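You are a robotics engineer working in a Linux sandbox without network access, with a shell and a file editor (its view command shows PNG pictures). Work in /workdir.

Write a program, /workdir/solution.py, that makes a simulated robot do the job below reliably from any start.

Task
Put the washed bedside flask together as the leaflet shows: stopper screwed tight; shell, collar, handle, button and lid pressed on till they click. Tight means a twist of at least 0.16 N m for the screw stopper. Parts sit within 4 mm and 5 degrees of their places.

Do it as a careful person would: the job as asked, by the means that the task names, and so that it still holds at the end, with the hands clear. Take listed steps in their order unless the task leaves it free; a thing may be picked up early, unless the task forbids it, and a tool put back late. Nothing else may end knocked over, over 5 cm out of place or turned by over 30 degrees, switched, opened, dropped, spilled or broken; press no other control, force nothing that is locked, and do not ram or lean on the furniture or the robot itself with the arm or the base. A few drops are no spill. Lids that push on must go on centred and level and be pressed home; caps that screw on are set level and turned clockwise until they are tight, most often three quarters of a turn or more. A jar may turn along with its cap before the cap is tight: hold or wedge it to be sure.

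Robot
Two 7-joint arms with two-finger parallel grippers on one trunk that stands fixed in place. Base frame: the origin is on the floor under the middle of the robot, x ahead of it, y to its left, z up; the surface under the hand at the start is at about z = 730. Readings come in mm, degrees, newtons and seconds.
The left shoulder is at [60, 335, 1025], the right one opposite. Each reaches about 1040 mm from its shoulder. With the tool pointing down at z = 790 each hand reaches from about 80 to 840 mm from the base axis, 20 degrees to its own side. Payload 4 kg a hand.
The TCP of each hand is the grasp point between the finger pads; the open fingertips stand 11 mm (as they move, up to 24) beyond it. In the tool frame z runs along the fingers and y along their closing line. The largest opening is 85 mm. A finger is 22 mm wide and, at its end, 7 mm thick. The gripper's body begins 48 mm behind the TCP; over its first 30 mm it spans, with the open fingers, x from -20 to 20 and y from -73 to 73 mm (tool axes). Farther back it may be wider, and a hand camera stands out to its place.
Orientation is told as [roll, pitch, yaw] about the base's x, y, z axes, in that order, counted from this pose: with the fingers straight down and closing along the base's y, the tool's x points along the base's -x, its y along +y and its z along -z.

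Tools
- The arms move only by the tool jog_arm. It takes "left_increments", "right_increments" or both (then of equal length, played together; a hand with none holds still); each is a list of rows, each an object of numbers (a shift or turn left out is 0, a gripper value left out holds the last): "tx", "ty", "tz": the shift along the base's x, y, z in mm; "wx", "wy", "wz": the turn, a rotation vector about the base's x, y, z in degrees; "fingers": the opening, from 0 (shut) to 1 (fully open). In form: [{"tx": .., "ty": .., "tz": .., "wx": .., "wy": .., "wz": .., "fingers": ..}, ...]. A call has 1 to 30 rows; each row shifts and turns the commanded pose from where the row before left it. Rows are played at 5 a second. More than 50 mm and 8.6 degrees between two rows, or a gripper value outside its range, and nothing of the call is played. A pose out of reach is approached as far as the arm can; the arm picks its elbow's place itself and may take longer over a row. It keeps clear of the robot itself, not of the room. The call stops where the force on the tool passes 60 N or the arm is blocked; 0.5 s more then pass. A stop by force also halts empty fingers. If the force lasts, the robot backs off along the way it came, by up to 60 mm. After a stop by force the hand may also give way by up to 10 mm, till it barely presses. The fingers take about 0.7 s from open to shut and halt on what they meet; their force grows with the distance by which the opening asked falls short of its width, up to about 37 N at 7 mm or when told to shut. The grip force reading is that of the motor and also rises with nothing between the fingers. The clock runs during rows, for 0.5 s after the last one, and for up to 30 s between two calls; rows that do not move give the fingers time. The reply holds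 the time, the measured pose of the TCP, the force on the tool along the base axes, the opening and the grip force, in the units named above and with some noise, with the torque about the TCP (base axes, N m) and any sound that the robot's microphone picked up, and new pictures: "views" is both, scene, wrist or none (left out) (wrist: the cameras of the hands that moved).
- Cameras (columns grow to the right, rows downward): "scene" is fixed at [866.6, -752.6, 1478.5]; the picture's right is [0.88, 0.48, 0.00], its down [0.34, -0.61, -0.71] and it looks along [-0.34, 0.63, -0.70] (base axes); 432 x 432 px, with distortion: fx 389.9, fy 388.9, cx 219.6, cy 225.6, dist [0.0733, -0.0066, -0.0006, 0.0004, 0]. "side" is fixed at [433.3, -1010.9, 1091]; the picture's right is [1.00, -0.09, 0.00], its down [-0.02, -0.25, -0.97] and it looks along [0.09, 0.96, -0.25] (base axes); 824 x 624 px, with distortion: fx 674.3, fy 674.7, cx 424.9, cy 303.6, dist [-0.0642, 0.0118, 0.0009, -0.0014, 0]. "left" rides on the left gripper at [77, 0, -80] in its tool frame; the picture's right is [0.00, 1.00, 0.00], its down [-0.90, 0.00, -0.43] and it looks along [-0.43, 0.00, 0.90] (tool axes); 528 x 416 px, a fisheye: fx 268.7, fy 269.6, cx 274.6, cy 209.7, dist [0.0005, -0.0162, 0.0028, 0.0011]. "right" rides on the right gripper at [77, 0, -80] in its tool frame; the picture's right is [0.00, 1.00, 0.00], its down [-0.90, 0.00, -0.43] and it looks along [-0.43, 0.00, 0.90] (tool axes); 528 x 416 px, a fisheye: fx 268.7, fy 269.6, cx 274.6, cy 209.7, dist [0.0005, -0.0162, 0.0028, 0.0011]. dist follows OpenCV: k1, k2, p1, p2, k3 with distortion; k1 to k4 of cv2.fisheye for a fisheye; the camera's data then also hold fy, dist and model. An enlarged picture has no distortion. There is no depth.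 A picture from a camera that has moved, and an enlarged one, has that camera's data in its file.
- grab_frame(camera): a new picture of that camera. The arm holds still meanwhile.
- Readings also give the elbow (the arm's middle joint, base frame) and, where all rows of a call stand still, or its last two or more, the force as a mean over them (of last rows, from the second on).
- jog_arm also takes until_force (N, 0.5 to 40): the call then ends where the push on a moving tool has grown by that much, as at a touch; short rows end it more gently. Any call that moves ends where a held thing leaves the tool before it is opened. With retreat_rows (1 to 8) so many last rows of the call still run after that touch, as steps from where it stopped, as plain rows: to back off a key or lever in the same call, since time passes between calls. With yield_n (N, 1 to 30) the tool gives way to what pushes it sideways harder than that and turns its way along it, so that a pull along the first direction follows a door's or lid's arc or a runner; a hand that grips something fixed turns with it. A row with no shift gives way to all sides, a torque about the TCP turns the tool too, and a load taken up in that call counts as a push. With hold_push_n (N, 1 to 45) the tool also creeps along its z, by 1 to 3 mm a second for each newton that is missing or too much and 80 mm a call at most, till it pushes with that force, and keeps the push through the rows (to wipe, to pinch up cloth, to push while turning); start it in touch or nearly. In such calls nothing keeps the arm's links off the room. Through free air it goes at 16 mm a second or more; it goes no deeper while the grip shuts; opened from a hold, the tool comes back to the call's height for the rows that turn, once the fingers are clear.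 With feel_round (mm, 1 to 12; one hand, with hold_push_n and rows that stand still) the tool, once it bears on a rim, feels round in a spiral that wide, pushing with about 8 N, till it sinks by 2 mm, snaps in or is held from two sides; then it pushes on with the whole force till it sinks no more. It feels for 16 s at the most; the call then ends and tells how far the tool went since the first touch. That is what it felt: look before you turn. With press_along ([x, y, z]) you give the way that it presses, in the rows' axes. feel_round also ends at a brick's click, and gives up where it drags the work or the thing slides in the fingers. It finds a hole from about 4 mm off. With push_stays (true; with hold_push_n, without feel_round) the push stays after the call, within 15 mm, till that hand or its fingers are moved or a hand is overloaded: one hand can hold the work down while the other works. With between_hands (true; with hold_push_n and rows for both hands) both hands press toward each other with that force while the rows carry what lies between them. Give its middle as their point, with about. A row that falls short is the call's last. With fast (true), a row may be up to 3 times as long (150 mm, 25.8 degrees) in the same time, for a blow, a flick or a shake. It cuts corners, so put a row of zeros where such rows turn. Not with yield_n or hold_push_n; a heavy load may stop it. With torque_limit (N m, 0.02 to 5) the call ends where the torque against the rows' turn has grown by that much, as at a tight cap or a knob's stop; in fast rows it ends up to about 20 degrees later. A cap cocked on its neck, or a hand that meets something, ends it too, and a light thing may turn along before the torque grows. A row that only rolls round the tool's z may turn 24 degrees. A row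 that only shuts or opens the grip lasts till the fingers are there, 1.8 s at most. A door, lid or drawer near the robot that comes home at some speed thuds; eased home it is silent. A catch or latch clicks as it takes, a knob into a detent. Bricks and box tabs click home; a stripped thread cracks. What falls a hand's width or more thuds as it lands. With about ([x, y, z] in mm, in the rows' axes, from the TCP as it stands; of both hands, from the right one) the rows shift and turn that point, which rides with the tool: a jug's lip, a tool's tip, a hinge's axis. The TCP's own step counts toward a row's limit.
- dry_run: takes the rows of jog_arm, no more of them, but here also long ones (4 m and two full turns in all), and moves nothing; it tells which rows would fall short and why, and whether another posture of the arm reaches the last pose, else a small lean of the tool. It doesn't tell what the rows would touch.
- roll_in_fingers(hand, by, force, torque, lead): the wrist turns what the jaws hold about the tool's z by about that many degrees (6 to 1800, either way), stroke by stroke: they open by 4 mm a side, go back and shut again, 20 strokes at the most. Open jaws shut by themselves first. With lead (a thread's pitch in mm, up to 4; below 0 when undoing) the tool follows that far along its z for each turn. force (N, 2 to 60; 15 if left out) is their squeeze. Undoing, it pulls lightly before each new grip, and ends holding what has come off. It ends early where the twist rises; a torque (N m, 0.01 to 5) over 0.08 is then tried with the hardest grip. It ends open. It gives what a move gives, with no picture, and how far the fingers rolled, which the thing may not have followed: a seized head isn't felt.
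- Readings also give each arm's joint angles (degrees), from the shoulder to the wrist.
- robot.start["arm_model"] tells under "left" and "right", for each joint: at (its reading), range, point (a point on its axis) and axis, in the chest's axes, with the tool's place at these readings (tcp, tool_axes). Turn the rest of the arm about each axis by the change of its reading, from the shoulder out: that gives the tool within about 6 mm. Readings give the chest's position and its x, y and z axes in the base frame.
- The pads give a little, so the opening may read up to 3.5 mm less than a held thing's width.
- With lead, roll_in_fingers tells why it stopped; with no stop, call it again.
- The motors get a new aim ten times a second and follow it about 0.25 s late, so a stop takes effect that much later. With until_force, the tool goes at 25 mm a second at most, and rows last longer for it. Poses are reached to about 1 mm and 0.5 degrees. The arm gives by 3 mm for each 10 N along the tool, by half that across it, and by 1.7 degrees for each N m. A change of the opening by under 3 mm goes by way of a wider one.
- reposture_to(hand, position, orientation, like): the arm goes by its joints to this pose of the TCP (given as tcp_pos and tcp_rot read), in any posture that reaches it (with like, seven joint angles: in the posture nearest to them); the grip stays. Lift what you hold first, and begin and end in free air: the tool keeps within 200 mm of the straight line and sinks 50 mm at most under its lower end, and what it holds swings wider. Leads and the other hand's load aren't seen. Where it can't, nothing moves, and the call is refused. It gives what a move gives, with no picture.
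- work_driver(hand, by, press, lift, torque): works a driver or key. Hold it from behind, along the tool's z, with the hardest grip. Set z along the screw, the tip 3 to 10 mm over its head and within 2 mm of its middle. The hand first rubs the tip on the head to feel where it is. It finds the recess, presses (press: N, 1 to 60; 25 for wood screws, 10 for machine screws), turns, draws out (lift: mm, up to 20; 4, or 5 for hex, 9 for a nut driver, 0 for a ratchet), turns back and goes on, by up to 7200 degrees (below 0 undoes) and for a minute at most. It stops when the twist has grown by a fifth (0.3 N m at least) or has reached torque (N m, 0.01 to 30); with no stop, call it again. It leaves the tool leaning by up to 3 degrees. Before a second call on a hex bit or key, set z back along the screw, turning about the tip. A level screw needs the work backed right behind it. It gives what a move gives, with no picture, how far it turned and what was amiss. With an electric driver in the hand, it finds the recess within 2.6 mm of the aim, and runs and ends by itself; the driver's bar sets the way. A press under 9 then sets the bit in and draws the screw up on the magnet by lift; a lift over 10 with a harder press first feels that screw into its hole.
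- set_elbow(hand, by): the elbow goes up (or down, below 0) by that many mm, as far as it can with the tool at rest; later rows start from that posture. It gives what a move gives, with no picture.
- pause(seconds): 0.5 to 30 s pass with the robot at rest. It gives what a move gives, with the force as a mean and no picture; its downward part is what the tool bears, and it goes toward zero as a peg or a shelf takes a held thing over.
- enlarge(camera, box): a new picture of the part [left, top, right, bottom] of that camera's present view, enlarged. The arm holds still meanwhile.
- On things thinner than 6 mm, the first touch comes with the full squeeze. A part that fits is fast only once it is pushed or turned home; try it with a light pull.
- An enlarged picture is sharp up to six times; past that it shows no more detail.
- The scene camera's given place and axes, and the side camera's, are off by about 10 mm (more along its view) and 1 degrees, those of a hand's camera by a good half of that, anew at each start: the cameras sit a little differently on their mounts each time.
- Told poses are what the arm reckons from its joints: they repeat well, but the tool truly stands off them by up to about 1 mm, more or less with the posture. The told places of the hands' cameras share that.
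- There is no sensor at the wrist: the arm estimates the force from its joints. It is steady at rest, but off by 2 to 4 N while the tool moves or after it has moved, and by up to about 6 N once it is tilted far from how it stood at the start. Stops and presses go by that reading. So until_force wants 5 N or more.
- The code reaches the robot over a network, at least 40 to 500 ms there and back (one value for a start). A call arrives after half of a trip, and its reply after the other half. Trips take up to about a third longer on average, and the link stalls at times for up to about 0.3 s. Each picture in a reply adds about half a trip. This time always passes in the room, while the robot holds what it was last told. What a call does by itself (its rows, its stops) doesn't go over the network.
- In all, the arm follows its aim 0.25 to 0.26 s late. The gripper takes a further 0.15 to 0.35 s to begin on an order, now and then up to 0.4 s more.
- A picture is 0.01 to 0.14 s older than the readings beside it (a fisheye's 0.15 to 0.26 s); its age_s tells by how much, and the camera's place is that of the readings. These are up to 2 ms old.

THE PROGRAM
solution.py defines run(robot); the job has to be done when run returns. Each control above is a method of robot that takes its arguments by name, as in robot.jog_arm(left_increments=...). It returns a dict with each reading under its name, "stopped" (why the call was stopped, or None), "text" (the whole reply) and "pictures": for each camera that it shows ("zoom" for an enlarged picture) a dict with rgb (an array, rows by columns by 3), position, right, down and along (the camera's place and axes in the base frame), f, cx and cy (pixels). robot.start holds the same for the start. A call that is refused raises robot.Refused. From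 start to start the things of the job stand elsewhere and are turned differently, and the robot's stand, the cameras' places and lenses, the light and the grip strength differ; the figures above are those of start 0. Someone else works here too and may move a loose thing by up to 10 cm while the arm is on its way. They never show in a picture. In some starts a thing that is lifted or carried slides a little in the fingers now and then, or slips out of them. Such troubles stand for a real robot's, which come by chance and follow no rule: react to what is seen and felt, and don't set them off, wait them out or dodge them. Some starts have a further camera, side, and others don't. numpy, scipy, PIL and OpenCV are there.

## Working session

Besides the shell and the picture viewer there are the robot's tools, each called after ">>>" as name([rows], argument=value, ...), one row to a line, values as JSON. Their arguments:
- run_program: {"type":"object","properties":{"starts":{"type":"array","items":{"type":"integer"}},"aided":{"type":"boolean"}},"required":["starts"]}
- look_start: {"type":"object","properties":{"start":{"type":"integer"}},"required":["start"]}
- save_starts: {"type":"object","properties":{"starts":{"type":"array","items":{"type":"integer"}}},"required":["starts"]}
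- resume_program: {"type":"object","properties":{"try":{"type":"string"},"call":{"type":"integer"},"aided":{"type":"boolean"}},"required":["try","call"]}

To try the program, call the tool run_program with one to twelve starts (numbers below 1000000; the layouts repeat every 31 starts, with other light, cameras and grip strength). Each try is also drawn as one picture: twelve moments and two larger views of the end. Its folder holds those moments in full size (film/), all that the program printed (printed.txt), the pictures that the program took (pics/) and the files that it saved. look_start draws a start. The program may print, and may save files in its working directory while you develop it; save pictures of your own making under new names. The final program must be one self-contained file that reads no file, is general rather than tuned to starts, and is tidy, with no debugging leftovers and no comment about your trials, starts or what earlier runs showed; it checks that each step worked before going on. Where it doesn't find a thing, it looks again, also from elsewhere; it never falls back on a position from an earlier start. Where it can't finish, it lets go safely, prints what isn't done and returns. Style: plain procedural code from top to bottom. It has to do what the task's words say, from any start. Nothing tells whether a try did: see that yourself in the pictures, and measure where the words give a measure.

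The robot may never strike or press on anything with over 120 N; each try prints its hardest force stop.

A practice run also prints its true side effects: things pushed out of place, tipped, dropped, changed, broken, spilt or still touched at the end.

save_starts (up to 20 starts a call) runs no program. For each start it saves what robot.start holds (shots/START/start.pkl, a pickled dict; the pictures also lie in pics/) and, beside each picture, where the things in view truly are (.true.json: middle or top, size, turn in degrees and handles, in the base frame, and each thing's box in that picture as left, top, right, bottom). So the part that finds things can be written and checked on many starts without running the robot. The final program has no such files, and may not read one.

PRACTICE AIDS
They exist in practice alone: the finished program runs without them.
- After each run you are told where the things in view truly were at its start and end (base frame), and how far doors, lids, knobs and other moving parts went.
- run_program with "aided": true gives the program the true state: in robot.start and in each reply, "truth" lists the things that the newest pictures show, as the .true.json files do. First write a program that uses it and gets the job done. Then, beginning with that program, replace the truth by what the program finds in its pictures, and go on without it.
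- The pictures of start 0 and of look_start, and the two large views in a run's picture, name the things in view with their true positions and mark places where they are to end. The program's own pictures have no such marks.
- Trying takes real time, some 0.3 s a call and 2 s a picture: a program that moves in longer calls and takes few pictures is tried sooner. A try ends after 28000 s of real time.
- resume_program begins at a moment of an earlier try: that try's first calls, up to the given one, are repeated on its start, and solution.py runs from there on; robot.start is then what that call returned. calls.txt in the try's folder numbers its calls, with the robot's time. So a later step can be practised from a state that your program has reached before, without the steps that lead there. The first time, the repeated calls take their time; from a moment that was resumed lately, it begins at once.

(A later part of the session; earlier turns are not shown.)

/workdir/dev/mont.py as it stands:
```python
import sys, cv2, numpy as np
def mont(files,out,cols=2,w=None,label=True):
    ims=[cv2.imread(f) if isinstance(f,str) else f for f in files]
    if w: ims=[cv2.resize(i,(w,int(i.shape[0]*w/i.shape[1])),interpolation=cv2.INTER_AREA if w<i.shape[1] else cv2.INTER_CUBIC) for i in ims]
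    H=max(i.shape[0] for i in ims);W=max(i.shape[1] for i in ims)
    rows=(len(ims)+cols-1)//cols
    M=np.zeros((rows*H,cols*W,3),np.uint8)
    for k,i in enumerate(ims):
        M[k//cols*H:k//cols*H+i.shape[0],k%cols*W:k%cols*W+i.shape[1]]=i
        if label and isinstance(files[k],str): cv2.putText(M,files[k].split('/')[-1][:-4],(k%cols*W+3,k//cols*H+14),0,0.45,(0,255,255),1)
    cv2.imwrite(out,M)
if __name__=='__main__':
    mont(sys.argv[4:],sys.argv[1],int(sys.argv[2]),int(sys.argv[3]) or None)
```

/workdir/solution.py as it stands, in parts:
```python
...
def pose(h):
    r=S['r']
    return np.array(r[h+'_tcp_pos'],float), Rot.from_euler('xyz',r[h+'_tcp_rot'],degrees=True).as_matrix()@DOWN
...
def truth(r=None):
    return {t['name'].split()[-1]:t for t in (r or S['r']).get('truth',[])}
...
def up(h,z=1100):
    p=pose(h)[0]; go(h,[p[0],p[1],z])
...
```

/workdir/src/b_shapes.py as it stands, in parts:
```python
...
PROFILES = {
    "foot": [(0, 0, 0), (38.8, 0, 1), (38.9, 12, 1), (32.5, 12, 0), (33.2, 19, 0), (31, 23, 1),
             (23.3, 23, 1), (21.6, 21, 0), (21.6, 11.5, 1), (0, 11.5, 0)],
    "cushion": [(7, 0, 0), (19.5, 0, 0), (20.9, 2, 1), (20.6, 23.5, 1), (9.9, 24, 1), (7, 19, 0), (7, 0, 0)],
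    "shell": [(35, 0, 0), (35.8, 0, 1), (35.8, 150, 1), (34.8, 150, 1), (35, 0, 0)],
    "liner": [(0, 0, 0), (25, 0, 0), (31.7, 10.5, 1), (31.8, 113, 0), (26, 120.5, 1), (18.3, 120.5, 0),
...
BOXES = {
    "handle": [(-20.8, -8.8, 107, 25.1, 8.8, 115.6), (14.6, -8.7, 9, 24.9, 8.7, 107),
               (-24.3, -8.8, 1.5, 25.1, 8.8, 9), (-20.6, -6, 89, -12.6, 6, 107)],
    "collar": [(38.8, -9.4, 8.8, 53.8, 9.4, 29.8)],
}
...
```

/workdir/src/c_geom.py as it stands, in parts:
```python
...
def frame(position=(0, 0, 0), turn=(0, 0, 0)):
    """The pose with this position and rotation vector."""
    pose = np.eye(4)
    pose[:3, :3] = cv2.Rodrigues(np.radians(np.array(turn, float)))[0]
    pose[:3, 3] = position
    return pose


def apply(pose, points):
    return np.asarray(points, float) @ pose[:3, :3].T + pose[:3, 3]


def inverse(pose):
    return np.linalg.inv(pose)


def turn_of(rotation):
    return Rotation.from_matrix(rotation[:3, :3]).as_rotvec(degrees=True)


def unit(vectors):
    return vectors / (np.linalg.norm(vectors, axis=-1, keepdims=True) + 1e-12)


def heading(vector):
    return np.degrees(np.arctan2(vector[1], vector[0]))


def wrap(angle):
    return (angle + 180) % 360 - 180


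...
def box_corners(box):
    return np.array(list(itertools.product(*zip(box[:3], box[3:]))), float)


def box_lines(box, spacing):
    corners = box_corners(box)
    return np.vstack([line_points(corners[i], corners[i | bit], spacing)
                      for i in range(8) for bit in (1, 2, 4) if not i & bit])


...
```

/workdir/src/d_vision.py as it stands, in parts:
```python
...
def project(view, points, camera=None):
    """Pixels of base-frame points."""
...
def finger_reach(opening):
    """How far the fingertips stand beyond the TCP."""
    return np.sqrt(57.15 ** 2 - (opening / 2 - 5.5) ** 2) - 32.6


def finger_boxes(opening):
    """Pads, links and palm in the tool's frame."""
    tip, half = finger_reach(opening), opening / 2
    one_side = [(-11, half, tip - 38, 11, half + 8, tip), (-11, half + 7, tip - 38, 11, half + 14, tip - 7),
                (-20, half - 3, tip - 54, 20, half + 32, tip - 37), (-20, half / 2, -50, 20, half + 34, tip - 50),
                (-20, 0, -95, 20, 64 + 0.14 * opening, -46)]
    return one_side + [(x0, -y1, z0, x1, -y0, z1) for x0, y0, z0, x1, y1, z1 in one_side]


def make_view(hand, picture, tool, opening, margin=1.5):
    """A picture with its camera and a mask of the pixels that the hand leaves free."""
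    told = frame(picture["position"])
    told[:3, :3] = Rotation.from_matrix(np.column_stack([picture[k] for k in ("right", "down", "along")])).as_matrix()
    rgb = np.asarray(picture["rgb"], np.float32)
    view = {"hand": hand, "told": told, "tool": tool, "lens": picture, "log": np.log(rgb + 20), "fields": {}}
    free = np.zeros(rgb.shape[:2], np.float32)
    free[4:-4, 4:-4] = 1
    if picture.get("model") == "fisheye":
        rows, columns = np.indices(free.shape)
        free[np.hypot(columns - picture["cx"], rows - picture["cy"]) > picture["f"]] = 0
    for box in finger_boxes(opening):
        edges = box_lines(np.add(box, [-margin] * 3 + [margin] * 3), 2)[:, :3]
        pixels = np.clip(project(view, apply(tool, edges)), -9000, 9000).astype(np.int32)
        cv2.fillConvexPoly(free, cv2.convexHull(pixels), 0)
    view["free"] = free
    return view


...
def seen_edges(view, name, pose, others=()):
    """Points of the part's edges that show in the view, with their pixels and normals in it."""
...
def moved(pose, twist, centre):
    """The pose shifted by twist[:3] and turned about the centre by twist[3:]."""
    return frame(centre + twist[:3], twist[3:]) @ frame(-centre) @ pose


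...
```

View /workdir/v/a.png

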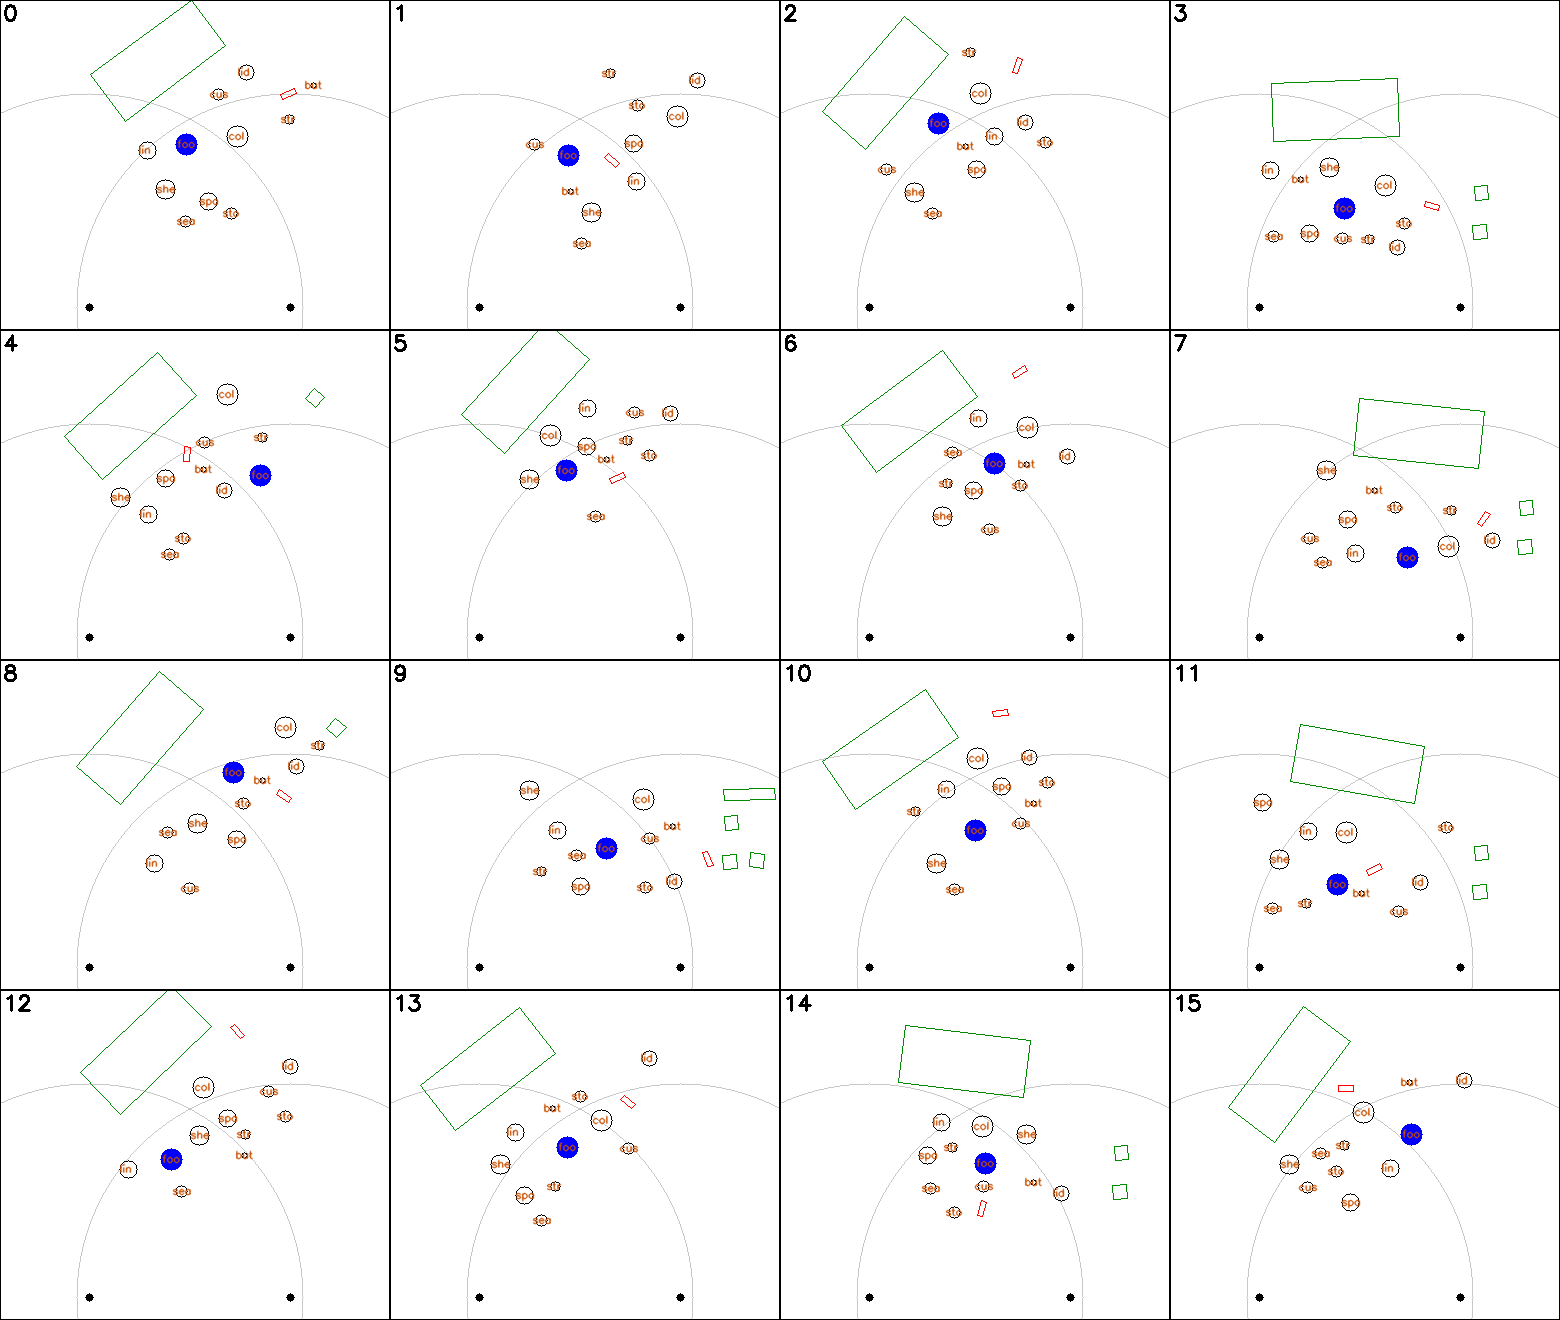

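View /workdir/v/b.png

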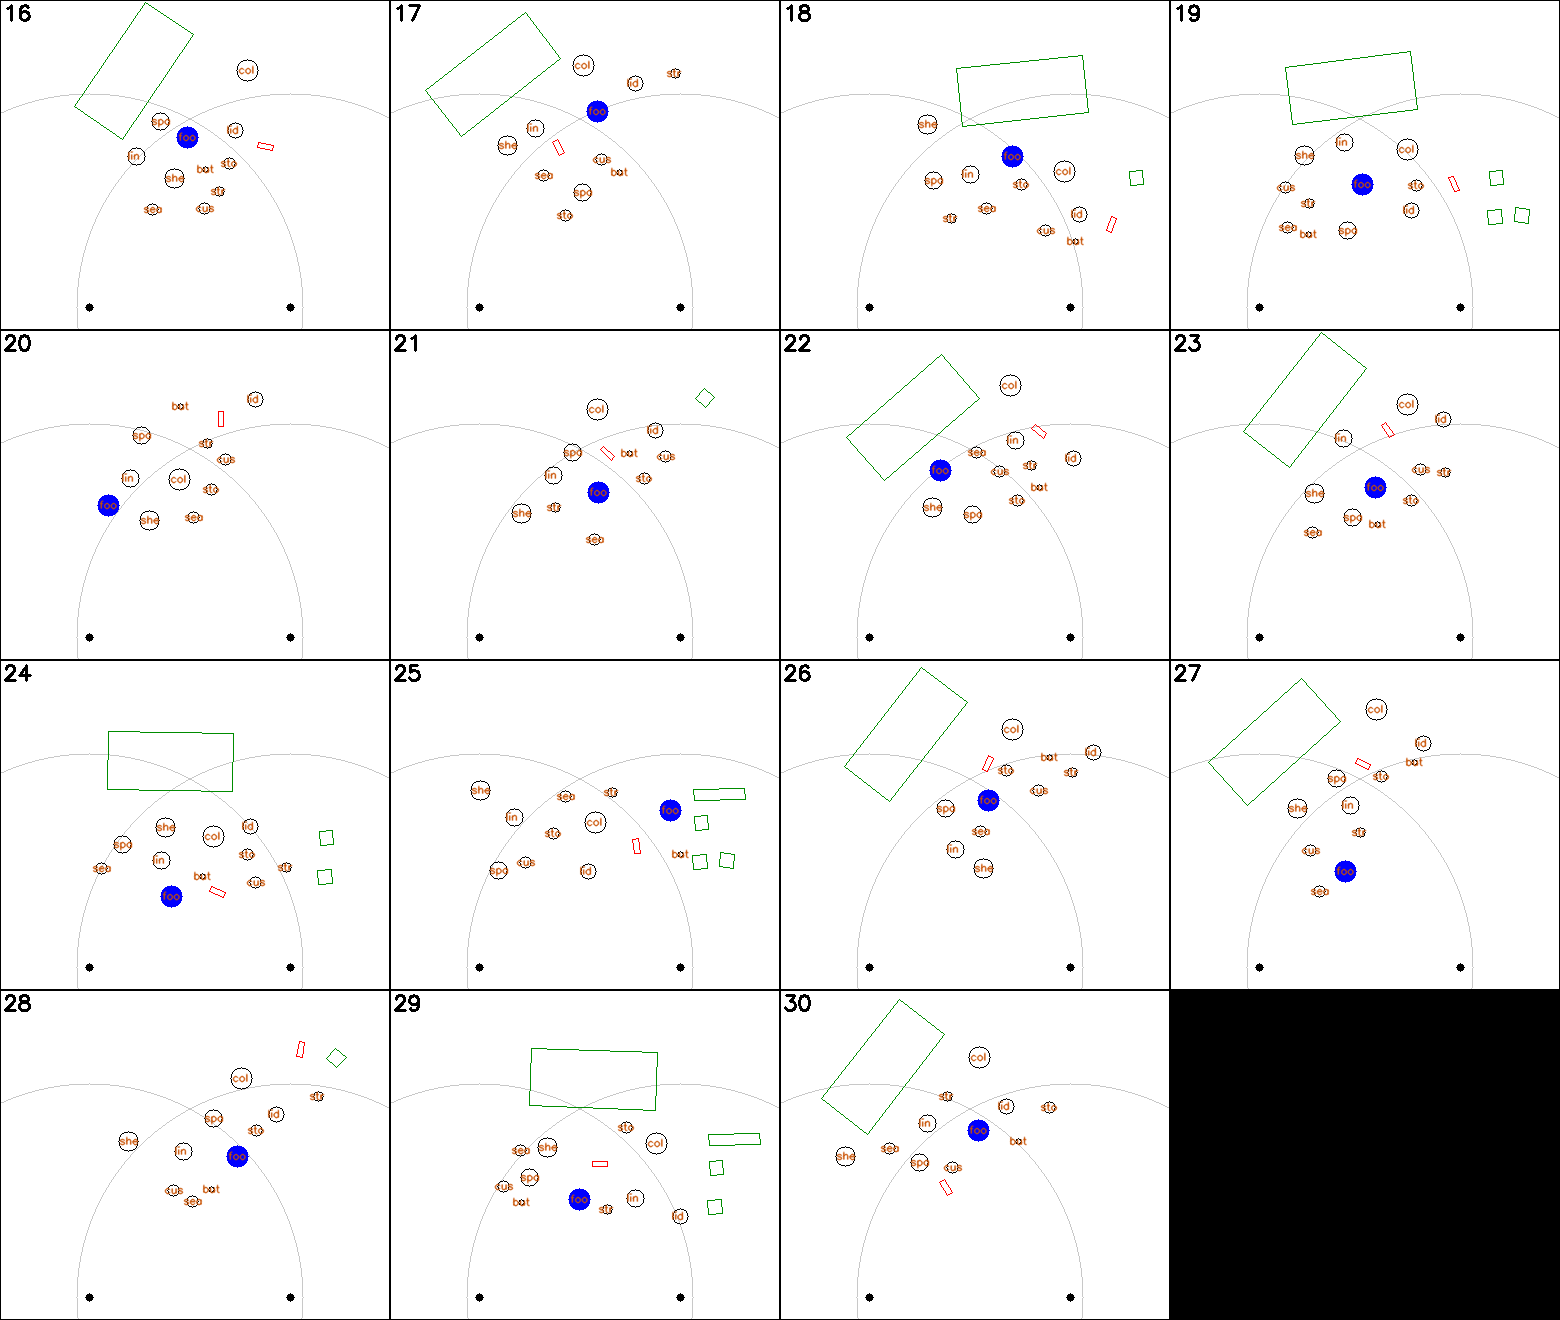

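```bash
cd /workdir
cat > src/e_motion.py <<'EOF'

# ---------------------------------------------------------------- moving the arms

def call(control, **arguments):
    """Calls the robot, and keeps its newest readings and the sounds that it heard."""
    reply = getattr(state["robot"], control)(**arguments)
    if "left_tcp_pos" in reply:
        state["readings"] = reply
    for line in reply["text"].splitlines():
        if line.startswith("heard"):
            state["sounds"] += re.findall(r"snap|click|pop|crack|thud", line)
    return reply


def reading(hand, name):
    return np.array(state["readings"][f"{hand}_{name}"], float)


def tool_pose(hand):
    turn = Rotation.from_euler("xyz", reading(hand, "tcp_rot"), degrees=True)
    return frame(reading(hand, "tcp_pos"), turn.as_rotvec(degrees=True)) @ DOWN


def hand_pose(position, yaw, tilt=0):
    """A tool pose whose fingers point down, swung by tilt toward the camera's side."""
    return frame(position, (0, 0, yaw)) @ frame(turn=(0, tilt, 0)) @ DOWN


def bearing(hand, position):
    return heading(position[:2] - SHOULDERS[hand][:2])


def lean_and_spin(hand, pose):
    """The tool's swing away from straight down, and its yaw counted from the middle of the wrist's range."""
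    lean = unit(np.cross([0, 0, -1], pose[:3, 2])) * np.degrees(np.arccos(np.clip(-pose[2, 2], -1, 1)))
    yaw = heading(-(frame(turn=-lean) @ pose)[:, 0])
    return lean, wrap(yaw - bearing(hand, pose[:3, 3]) - 180)


def way(hand, start, end, pace=45.0):
    """Poses from start to end, a row apart, that never wind the wrist through its stop."""
    (lean0, spin0), (lean1, spin1) = lean_and_spin(hand, start), lean_and_spin(hand, end)
    yaw0, yaw1 = spin0 + bearing(hand, start[:3, 3]) + 180, spin1 + bearing(hand, end[:3, 3]) + 180
    shift, swing = end[:3, 3] - start[:3, 3], np.linalg.norm(lean1 - lean0)
    angle = np.sqrt(swing ** 2 + (yaw1 - yaw0) ** 2 + swing * abs(yaw1 - yaw0))
    count = int(max(np.linalg.norm(shift) / pace, angle / 8)) + 1
    return [frame(start[:3, 3] + t * shift, lean0 + t * (lean1 - lean0)) @ hand_pose((0, 0, 0), yaw0 + t * (yaw1 - yaw0))
            for t in np.arange(1, count + 1) / count]


def play(hand, poses, opening=None, rest=0, **options):
    """Leads the tool through the poses, and gives the reason if it was stopped."""
    poses = [tool_pose(hand), *poses]
    rows = [dict(zip(("tx", "ty", "tz", "wx", "wy", "wz"),
                     map(float, [*(b[:3, 3] - a[:3, 3]), *turn_of(b @ inverse(a))])))
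            for a, b in zip(poses, poses[1:])] + [{"tx": 0.0} for _ in range(rest)]
    if opening is not None:
        rows[0]["fingers"] = float(np.clip(opening / 85, 0, 1))
    for first in range(0, len(rows), 30):
        stopped = call("jog_arm", **{f"{hand}_increments": rows[first:first + 30]}, **options)["stopped"]
        if stopped:
            return stopped
    return None


def move(hand, pose, pace=45.0, **options):
    return play(hand, way(hand, tool_pose(hand), pose, pace), **options)

EOF
cat > src/a_head.py <<'EOF'
"""Puts the bedside flask together with two arms and their hand cameras.

Lengths are in mm and angles in degrees. Poses are 4 x 4 matrices in the base frame. A part's own
frame lies in the middle of its underside, with z up.
"""
import itertools
import re

import cv2
import numpy as np
from scipy import ndimage
from scipy.spatial.transform import Rotation

TABLE = 730.0
SIDES = {"left": 1, "right": -1}
SHOULDERS = {hand: np.array([60.0, 335 * side, 1025]) for hand, side in SIDES.items()}
UPPER_ARM, FOREARM, TOOL_LENGTH = 421.0, 314.0, 310.0
DOWN = np.diag([-1.0, 1.0, -1.0, 1.0])

state = {}

EOF
cat > dev/s1.py <<'EOF'
import pickle
SURVEY=[(430,100,1060,10,0),(590,120,1040,50,0),(470,-60,1060,100,0),(640,130,1060,175,20),(520,330,1060,265,0)]
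def run(robot):
    state.update(robot=robot,readings=robot.start,sounds=[]); L=[]
    def log(h,r): L.append(dict(hand=h,pic=r['pictures'][h],tool=tool_pose(h),opening=float(reading(h,'opening')),truth=r.get('truth'),r={k:v for k,v in state['readings'].items() if k not in('pictures','truth','arm_model')}))
    for h in SIDES: log(h,robot.start)
    move('right',hand_pose((450,-450,1060),-50),opening=0)
    for h,s in SIDES.items():
        for x,y,z,yaw,tilt in SURVEY:
            st=move(h,hand_pose((x,y*s,z),yaw*s,-tilt*-1),opening=0,rest=3,views='wrist'); log(h,state['readings'])
            if st: print(st)
        move(h,hand_pose((450,450*s,1060),195*s))
    pickle.dump(L,open('survey.pkl','wb'))
EOF
cat src/a_head.py src/b_shapes.py src/c_geom.py src/d_vision.py src/e_motion.py dev/s1.py > solution.py
python - <<'EOF'
import os; os.chdir('/workdir')
exec(open('solution.py').read())
np.set_printoptions(precision=2,suppress=True)
T=hand_pose((640,130,1060),180,20); print(T, apply(T,[77,0,-80]), lean_and_spin('left',T))
import pickle
P=np.array([[*pickle.load(open(f'shots/{s}/start.pkl','rb'))[h+'_tcp_pos']] for s in range(31) for h in SIDES]); P[:,1]=abs(P[:,1]); print(P.min(0),P.max(0))
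print({tuple(np.round(pickle.load(open(f'shots/{s}/start.pkl','rb'))['chest position'])) for s in range(31)})
EOF
```

```text
[[   0.94   -0.      0.34  640.  ]
 [  -0.     -1.     -0.    130.  ]
 [   0.34    0.     -0.94 1060.  ]
 [   0.      0.      0.      1.  ]] [ 684.99  130.   1161.51] (array([ -0., -20.,  -0.]), np.float64(19.465867008352433))
[420.3  89.6 970.8] [ 579.4  549.2 1076.1]
{(np.float64(-0.0), np.float64(-0.0), np.float64(1025.0))}
```

```bash
cd /workdir && python - <<'EOF'
exec(open('solution.py').read())
np.set_printoptions(precision=0,suppress=True)
for s in range(31):
    state['readings']=pickle.load(open(f'shots/{s}/start.pkl','rb'))
    for h in SIDES:
        T=tool_pose(h); sp=lean_and_spin(h,T)[1]
        if abs(T[1,3])>280 or abs(sp)<140 or sp*SIDES[h]>0: print(s,h,T[:3,3],reading(h,'tcp_rot'),round(sp),reading(h,'joint angles'))
EOF
```

```text
2 left [555. 293. 989.] [-0. -0.  0.] -175 [-23.  36. -49.  79.  27.  77. 154.]
4 right [ 540. -289.  989.] [ 0. -0.  0.] 175 [-29.  39. -61.  82.  34.  79. 147.]
8 right [ 512. -361. 1029.] [ 0. -0.  0.] -177 [  36.   31.   66.   86.  -28.   82. -149.]
9 right [ 532. -333. 1011.] [ 0. -0.  0.] 180 [-37.  39. -68.  81.  36.  83. 150.]
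10 right [ 451. -302. 1031.] [ 0.  0. -0.] 175 [-46.  39. -89.  93.  39.  87. 135.]
11 left [ 458.  356. 1059.] [0. 0. 0.] 177 [  49.   25.   79.   91.  -25.   84. -148.]
12 right [ 462. -288. 1016.] [ 0.  0. -0.] 173 [-42.  41. -87.  93.  41.  86. 132.]
13 left [579. 407. 988.] [-0. -0.  0.] 172 [  16.   36.   46.   75.  -26.   79. -151.]
20 left [ 473.  413. 1037.] [ 0. -0.  0.] 169 [  11.   17.   30.   90.   -9.   75. -160.]
20 right [ 481. -549. 1020.] [0. 0. 0.] -153 [  -5.   26.   36.   82.  -16.   77. -138.]
21 right [ 516. -281. 1019.] [ 0. -0.  0.] 173 [-33.  40. -74.  83.  39.  85. 140.]
28 right [ 506. -369. 1039.] [0. 0. 0.] -176 [  37.   30.   68.   85.  -28.   84. -148.]
29 left [549. 303. 981.] [0. 0. 0.] -176 [-18.  32. -36.  82.  19.  73. 161.]
```

```bash
cd /workdir && cat > dev/s1.py <<'EOF'
import pickle
SURVEY=[(430,100,1060,10,0),(590,120,1040,50,0),(470,-60,1060,100,0),(640,130,1060,175,20),(520,330,1060,265,0)]
def park(h):
    p=np.array([450,450*SIDES[h],1060]); spin=np.clip(lean_and_spin(h,tool_pose(h))[1],-130,130)
    move(h,hand_pose(p,bearing(h,p)+180+spin),opening=0)
def run(robot):
    state.update(robot=robot,readings=robot.start,sounds=[]); L=[]
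    def log(h,r): L.append(dict(hand=h,pic=r['pictures'][h],tool=tool_pose(h),opening=float(reading(h,'opening')),truth=r.get('truth'),r={k:v for k,v in state['readings'].items() if k not in('pictures','truth','arm_model')}))
    for h in SIDES: log(h,robot.start)
    for h,s in SIDES.items():
        play(h,[moved(tool_pose(h),np.array([0,0,0,0,0,20*s*np.sign(reading(h,'joint angles')[6])]),reading(h,'tcp_pos'))])
    park('right')
    for h,s in SIDES.items():
        for x,y,z,yaw,tilt in SURVEY[::1 if reading(h,'joint angles')[6]>0 else -1]:
            st=move(h,hand_pose((x,y*s,z),yaw*s,tilt),opening=0,rest=3,views='wrist'); log(h,state['readings'])
            if st: print(st)
        park(h)
    pickle.dump(L,open('survey.pkl','wb'))
EOF
cat src/a_head.py src/b_shapes.py src/c_geom.py src/d_vision.py src/e_motion.py dev/s1.py > solution.py
```

```text
(no output)
```

>>> run_program(starts=[29,0,20,8], aided=true)

```text
start 29: the program ran to its end; ended at 42 s after 15 calls; force stops 0; side effects: none; picture: runs/014_start29/film.png
truly, at the start (base frame, mm): flask foot middle [384.0, 3.0, 741.0], turned -153.0 degrees; rubber cushion middle [427.0, 254.0, 742.0], turned 176.0 degrees; glass liner middle [387.0, -184.0, 811.0], turned -94.0 degrees; cork spacer middle [457.0, 170.0, 740.0], turned 158.0 degrees; neck seal middle [547.0, 198.0, 737.0], turned 103.0 degrees; tea strainer middle [352.0, -90.0, 764.0], turned 87.0 degrees; steel shell middle [557.0, 107.0, 805.0], turned -81.0 degrees; spout collar middle [571.0, -255.0, 762.0], turned 96.0 degrees; flask handle middle [503.0, -68.0, 788.0], turned -90.0 degrees; screw stopper middle [626.0, -154.0, 747.0], turned -100.0 degrees; pour button middle [376.0, 196.0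, 741.0], turned 91.0 degrees; steel lid middle [327.0, -335.0, 753.0], turned 50.0 degrees; shampoo bottle middle [490.0, -455.0, 794.0], turned -85.0 degrees; leaflet middle [786.0, -46.0, 863.0], turned -92.0 degrees; shower gel bottle middle [360.0, -450.0, 794.0], turned -87.0 degrees; drip dish middle [585.0, -515.0, 739.0], turned -88.0 degrees
truly, at the end (base frame, mm): flask foot middle [384.0, 3.0, 741.0], turned -153.0 degrees; rubber cushion middle [427.0, 254.0, 742.0], turned 176.0 degrees; glass liner middle [387.0, -184.0, 811.0], turned -94.0 degrees; cork spacer middle [457.0, 170.0, 740.0], turned 158.0 degrees; neck seal middle [547.0, 198.0, 737.0], turned 103.0 degrees; tea strainer middle [352.0, -90.0, 764.0], turned 87.0 degrees; steel shell middle [557.0, 107.0, 805.0], turned -81.0 degrees; spout collar middle [571.0, -255.0, 762.0], turned 96.0 degrees; flask handle middle [503.0, -68.0, 788.0], turned -90.0 degrees; screw stopper middle [626.0, -154.0, 747.0], turned -100.0 degrees; pour button middle [376.0, 196.0, 741.0], turned 91.0 degrees; steel lid middle [327.0, -335.0, 753.0], turned 50.0 degrees; shampoo bottle middle [490.0, -455.0, 794.0], turned -85.0 degrees; shower gel bottle middle [360.0, -450.0, 794.0], turned -87.0 degrees; conditioner bottle middle [365.0, -540.0, 794.0], turned -96.0 degrees; drip dish middle [585.0, -515.0, 739.0], turned -88.0 degrees

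start 0: the program ran to its end; ended at 38 s after 15 calls; force stops 0; side effects: none; picture: runs/014_start0/film.png
truly, at the start (base frame, mm): flask foot middle [603.0, 11.0, 741.0], turned -55.0 degrees; rubber cushion middle [767.0, -94.0, 742.0], turned -24.0 degrees; glass liner middle [582.0, 141.0, 811.0], turned -177.0 degrees; cork spacer middle [412.0, -63.0, 740.0], turned 27.0 degrees; neck seal middle [345.0, 14.0, 737.0], turned -108.0 degrees; tea strainer middle [684.0, -331.0, 764.0], turned 74.0 degrees; steel shell middle [451.0, 81.0, 805.0], turned -143.0 degrees; spout collar middle [629.0, -159.0, 762.0], turned -119.0 degrees; flask handle middle [771.0, -329.0, 788.0], turned 112.0 degrees; screw stopper middle [371.0, -139.0, 747.0], turned 52.0 degrees; pour button middle [797.0, -410.0, 741.0], turned -94.0 degrees; steel lid middle [842.0, -189.0, 753.0], turned -145.0 degrees; leaflet middle [883.0, 106.0, 863.0], turned -53.0 degrees
truly, at the end (base frame, mm): flask foot middle [603.0, 11.0, 741.0], turned -55.0 degrees; rubber cushion middle [767.0, -94.0, 742.0], turned -24.0 degrees; glass liner middle [582.0, 141.0, 811.0], turned -177.0 degrees; cork spacer middle [412.0, -63.0, 740.0], turned 27.0 degrees; neck seal middle [345.0, 14.0, 737.0], turned -108.0 degrees; tea strainer middle [684.0, -331.0, 764.0], turned 74.0 degrees; steel shell middle [451.0, 81.0, 805.0], turned -143.0 degrees; spout collar middle [629.0, -159.0, 762.0], turned -119.0 degrees; flask handle middle [771.0, -329.0, 788.0], turned 112.0 degrees; screw stopper middle [371.0, -139.0, 747.0], turned 52.0 degrees; pour button middle [797.0, -410.0, 741.0], turned -94.0 degrees; steel lid middle [842.0, -189.0, 753.0], turned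 -145.0 degrees; door lever middle [609.0, 625.0, 1021.0], turned to -0.0 degrees (shut 0.0, open 40.0); door middle [404.0, 829.0, 999.0], turned to 0.0 degrees (shut 0.0, open 100.0); room light switch rocker middle [838.0, 343.0, 1243.0], turned to 7.0 degrees (shut -7.0, open 7.0)
truly, parts that move: room light switch rocker turns from -7 (shut) to 7 (open) degrees: 7 at the start, 7 to 7 on the way, 7 at the end; door lever turns from 0 (shut) to 40 (open) degrees: -0 at the start, -0 to -0 on the way, -0 at the end; door turns from 0 (shut) to 100 (open) degrees: 0 at the start, 0 to 0 on the way, 0 at the end

start 20: the program ran to its end; ended at 39 s after 15 calls; force stops 0; side effects: none; picture: runs/014_start20/film.png
truly, at the start (base frame, mm): flask foot middle [497.0, 271.0, 741.0], turned 49.0 degrees; rubber cushion middle [652.0, -119.0, 742.0], turned -94.0 degrees; glass liner middle [590.0, 199.0, 811.0], turned -92.0 degrees; cork spacer middle [731.0, 161.0, 740.0], turned -61.0 degrees; neck seal middle [457.0, -12.0, 737.0], turned -176.0 degrees; tea strainer middle [704.0, -59.0, 764.0], turned -40.0 degrees; steel shell middle [448.0, 134.0, 805.0], turned -145.0 degrees; spout collar middle [586.0, 36.0, 762.0], turned -38.0 degrees; flask handle middle [786.0, -104.0, 788.0], turned -180.0 degrees; screw stopper middle [551.0, -71.0, 747.0], turned -155.0 degrees; pour button middle [828.0, 33.0, 741.0], turned 160.0 degrees; steel lid middle [851.0, -218.0, 753.0], turned 142.0 degrees; door lever middle [644.0, 801.0, 1021.0], turned to -0.0 degrees (shut 0.0, open 40.0)
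truly, at the end (base frame, mm): flask foot middle [497.0, 271.0, 741.0], turned 49.0 degrees; rubber cushion middle [652.0, -119.0, 742.0], turned -94.0 degrees; glass liner middle [590.0, 199.0, 811.0], turned -92.0 degrees; cork spacer middle [731.0, 161.0, 740.0], turned -61.0 degrees; neck seal middle [457.0, -12.0, 737.0], turned -176.0 degrees; tea strainer middle [704.0, -59.0, 764.0], turned -40.0 degrees; steel shell middle [448.0, 134.0, 805.0], turned -145.0 degrees; spout collar middle [586.0, 36.0, 762.0], turned -38.0 degrees; flask handle middle [786.0, -104.0, 788.0], turned -180.0 degrees; screw stopper middle [551.0, -71.0, 747.0], turned -155.0 degrees; pour button middle [828.0, 33.0, 741.0], turned 160.0 degrees; steel lid middle [851.0, -218.0, 753.0], turned 142.0 degrees; door lever middle [644.0, 801.0, 1021.0], turned to -0.0 degrees (shut 0.0, open 40.0)
truly, parts that move: door lever turns from 0 (shut) to 40 (open) degrees: -0 at the start, -0 to -0 on the way, -0 at the end; room light switch rocker turns from -7 (shut) to 7 (open) degrees: 7 at the start, 7 to 7 on the way, 7 at the end

start 8: the program ran to its end; ended at 38 s after 15 calls; force stops 0; side effects: none; picture: runs/014_start8/film.png
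truly, at the start (base frame, mm): flask foot middle [709.0, -146.0, 741.0], turned 95.0 degrees; rubber cushion middle [323.0, 2.0, 742.0], turned -21.0 degrees; glass liner middle [405.0, 118.0, 811.0], turned 55.0 degrees; cork spacer middle [484.0, -155.0, 740.0], turned 126.0 degrees; neck seal middle [509.0, 76.0, 737.0], turned -28.0 degrees; tea strainer middle [799.0, -432.0, 764.0], turned 21.0 degrees; steel shell middle [539.0, -26.0, 805.0], turned 148.0 degrees; spout collar middle [858.0, -319.0, 762.0], turned 159.0 degrees; flask handle middle [629.0, -313.0, 788.0], turned 56.0 degrees; screw stopper middle [606.0, -179.0, 747.0], turned -42.0 degrees; pour button middle [683.0, -243.0, 741.0], turned 72.0 degrees; steel lid middle [729.0, -355.0, 753.0], turned 115.0 degrees; leaflet middle [822.0, 167.0, 863.0], turned -41.0 degrees; room light switch rocker middle [838.0, 343.0, 1243.0], turned to 7.0 degrees (shut -7.0, open 7.0); shower gel bottle middle [856.0, -488.0, 794.0], turned -42.0 degrees
truly, at the end (base frame, mm): flask foot middle [709.0, -146.0, 741.0], turned 95.0 degrees; rubber cushion middle [323.0, 2.0, 742.0], turned -21.0 degrees; glass liner middle [405.0, 118.0, 811.0], turned 55.0 degrees; cork spacer middle [484.0, -155.0, 740.0], turned 126.0 degrees; neck seal middle [509.0, 76.0, 737.0], turned -28.0 degrees; tea strainer middle [799.0, -432.0, 764.0], turned 21.0 degrees; steel shell middle [539.0, -26.0, 805.0], turned 148.0 degrees; spout collar middle [858.0, -319.0, 762.0], turned 159.0 degrees; flask handle middle [629.0, -313.0, 788.0], turned 56.0 degrees; screw stopper middle [606.0, -179.0, 747.0], turned -42.0 degrees; pour button middle [683.0, -243.0, 741.0], turned 72.0 degrees; steel lid middle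 [729.0, -355.0, 753.0], turned 115.0 degrees; door lever middle [609.0, 625.0, 1021.0], turned to -0.0 degrees (shut 0.0, open 40.0); door middle [404.0, 829.0, 999.0], turned to 0.0 degrees (shut 0.0, open 100.0); room light switch rocker middle [838.0, 343.0, 1243.0], turned to 7.0 degrees (shut -7.0, open 7.0)
truly, parts that move: room light switch rocker turns from -7 (shut) to 7 (open) degrees: 7 at the start, 7 to 7 on the way, 7 at the end; door lever turns from 0 (shut) to 40 (open) degrees: -0 at the start, -0 to -0 on the way, -0 at the end; door turns from 0 (shut) to 100 (open) degrees: 0 at the start, 0 to 0 on the way, 0 at the end
```

```bash
cd /workdir
cat > dev/lib.py <<'EOF'
import pickle,sys,glob,time,os
os.chdir('/workdir'); sys.path.insert(0,'dev')
from mont import mont
for f in sorted(glob.glob('src/*.py')): exec(compile(open(f).read(),f,'exec'))
np.set_printoptions(precision=2,suppress=True,linewidth=170)
TRUTH=pickle.load(open('dev/truth.pkl','rb'))
def true_poses(s):
    P={}
    for n,t in TRUTH[s%31].items():
        k=n.split()[-1]
        if k in PROFILES or k in BOXES: P[k]=frame([*t['centre'][:2],730],[0,0,t['yaw']])@frame([-3.5 if k=='collar' else 0,0,0])
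    return P
def load_survey(path):
    state['mount']={h:np.eye(4) for h in SIDES}
    L=pickle.load(open(path,'rb'))
    return [make_view(e['hand'],e['pic'],e['tool'],e['opening'],6) for e in L]
def draw(v,P,gam=.8,up=1):
    im=(255*(v['lens']['rgb'][...,::-1]/255.)**gam).astype('u1').copy(); im[v['free']<.5]//=2
    im=cv2.resize(im,None,fx=up,fy=up)
    for n,T in P.items():
        for p in seen_edges(v,n,T)[1]: cv2.circle(im,(int(((p[0]+.5)*up-.5)*16),int(((p[1]+.5)*up-.5)*16)),8,(0,255,0),-1,cv2.LINE_AA,4)
    return im
EOF
python - <<'EOF'
exec(open('/workdir/dev/lib.py').read())
V=load_survey('runs/014_start8/survey.pkl')
mont([draw(v,{}) for v in V],'v/a.png',4,440)
EOF
```

```text
(no output)
```

View /workdir/v/a.png

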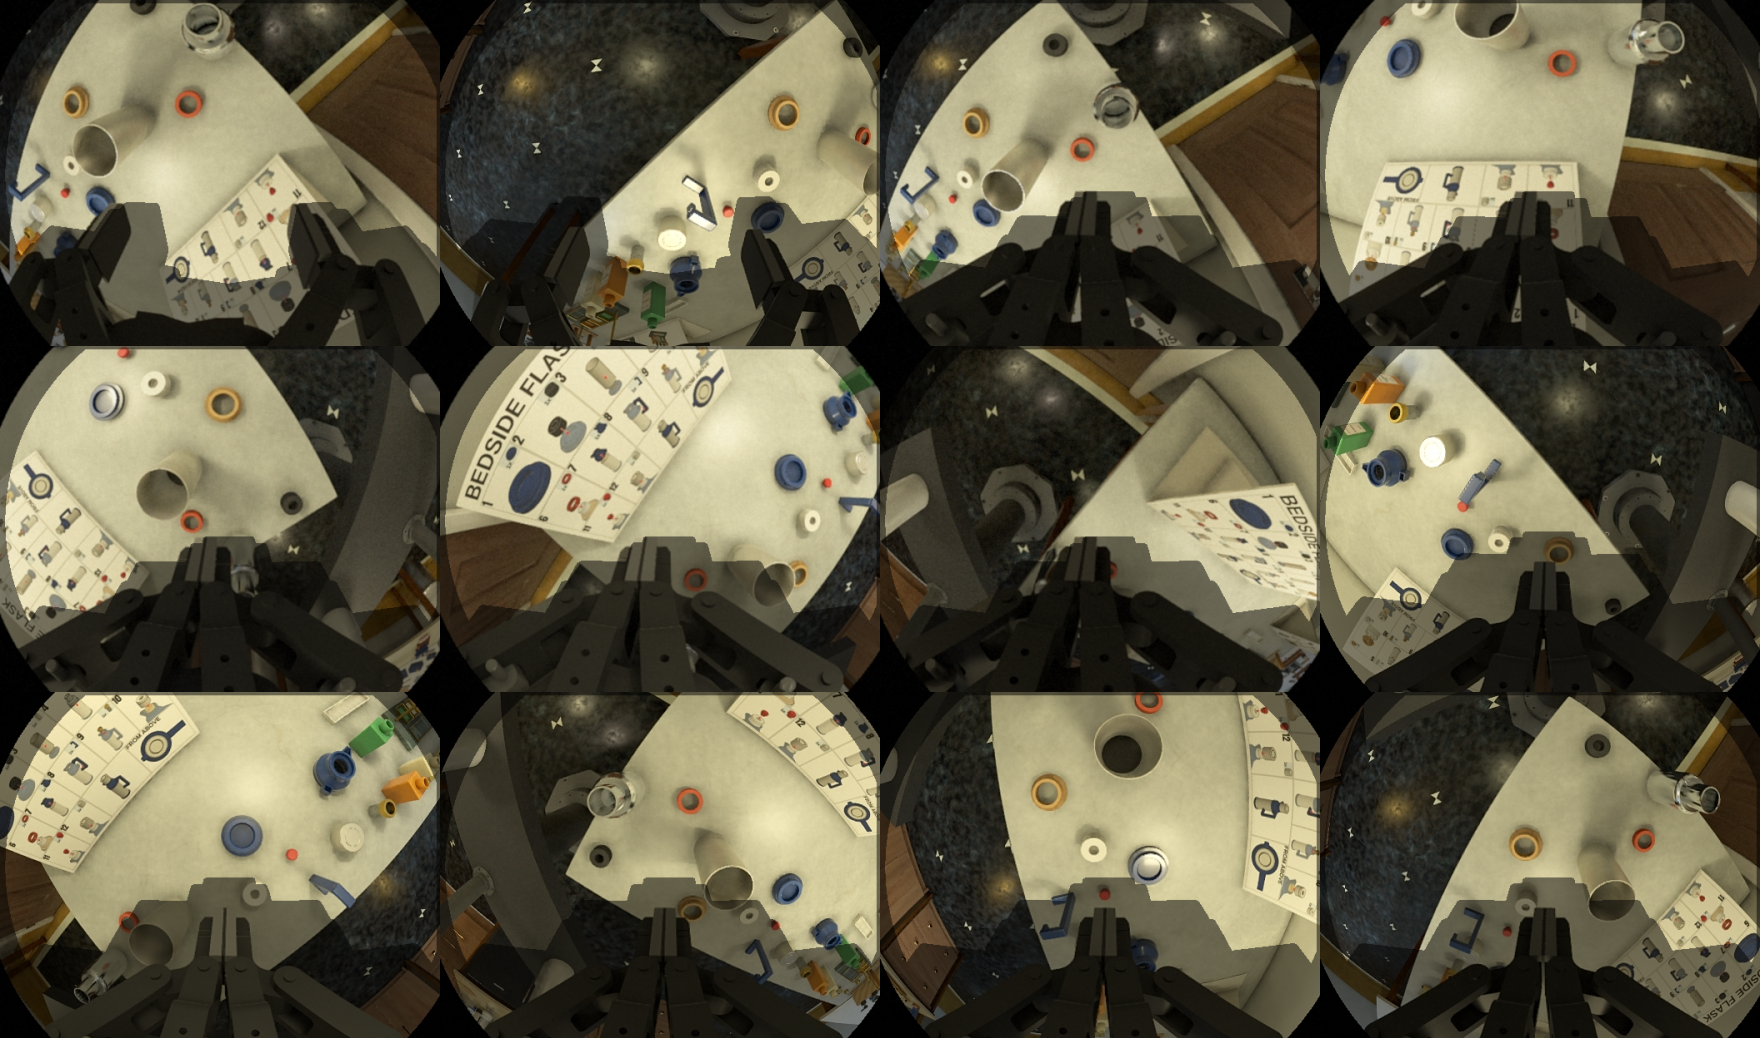

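```bash
cd /workdir && python - <<'EOF'
s=open('src/d_vision.py').read()
a=s.index('def finger_boxes'); b=s.index('def make_view')
s=s[:a]+'''def finger_links(opening, margin=0.0):
    """Points on the outside of each link of the two fingers, in the tool's frame."""
    tip, half, share = finger_reach(opening), opening / 2, opening / 85
    inner, outer = (half + 7.5, tip - 44.5), (half + 25.5, tip - 51)
    knuckle = (55.5 + 7 * np.sqrt(abs(share)), -63.5 - 24 * share)
    links = [((half + 3.7, tip - 3.7), (half + 3.7, tip - 36), 11, 3.7), ((half + 7, tip - 11), inner, 11, 6),
             (inner, outer, 13.5, 6), (outer, knuckle, 13.5, 6), (inner, (13, -77), 19.5, 6),
             (knuckle, (30, -84), 13.5, 6), ((0, -72), (22, -72), 22, 20)]
    pieces = []
    for (start, end, wide, thick), side in itertools.product(links, (-1, 1)):
        corners = box_corners([-1, -1, -1, 1, 1, 1]) * (np.array([wide, thick, thick]) + margin)
        centres = np.linspace([0, *start], [0, *end], 4) * [1, side, 1]
        pieces.append((centres[:, None] + corners).reshape(-1, 3))
    return pieces


'''+s[b:]
s=s.replace('''    for box in finger_boxes(opening):
        edges = box_lines(np.add(box, [-margin] * 3 + [margin] * 3), 2)[:, :3]
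        pixels = np.clip(project(view, apply(tool, edges)), -9000, 9000).astype(np.int32)
''','''    for points in finger_links(opening, margin):
        pixels = np.clip(project(view, apply(tool, points)), -9000, 9000).astype(np.int32)
''')
open('src/d_vision.py','w').write(s)
EOF
cat >> dev/lib.py <<'EOF'
CAL29={'right':frame([5.11,-2.05,-10],[-.54,.51,-.19]),'left':frame([1.55,7.02,3.18],[.23,-.19,-.08])}
def old_view(e,margin=1.5):
    state['readings']=e['r']; h=e['cam']
    return make_view(h,e['pic'],tool_pose(h),e['r'][h+'_opening'],margin)
EOF
python - <<'EOF'
exec(open('/workdir/dev/lib.py').read())
L=pickle.load(open('runs/014_start29/survey.pkl','rb')); state['mount']=dict(CAL29)
V=[make_view(e['hand'],e['pic'],e['tool'],e['opening'],0) for e in (L[0],L[1],L[4],L[9])]
ims=[]
for v in V:
    im=cv2.resize((255*(v['lens']['rgb'][...,::-1]/255.)**.5).astype('u1'),None,fx=1.5,fy=1.5)
    c=cv2.findContours(cv2.resize(v['free'],None,fx=1.5,fy=1.5).round().astype('u1'),cv2.RETR_LIST,1)[0]; cv2.drawContours(im,c,-1,(0,0,255),1); ims.append(im[270:])
mont(ims,'v/a.png',2,792)
EOF
```

```text
(no output)
```

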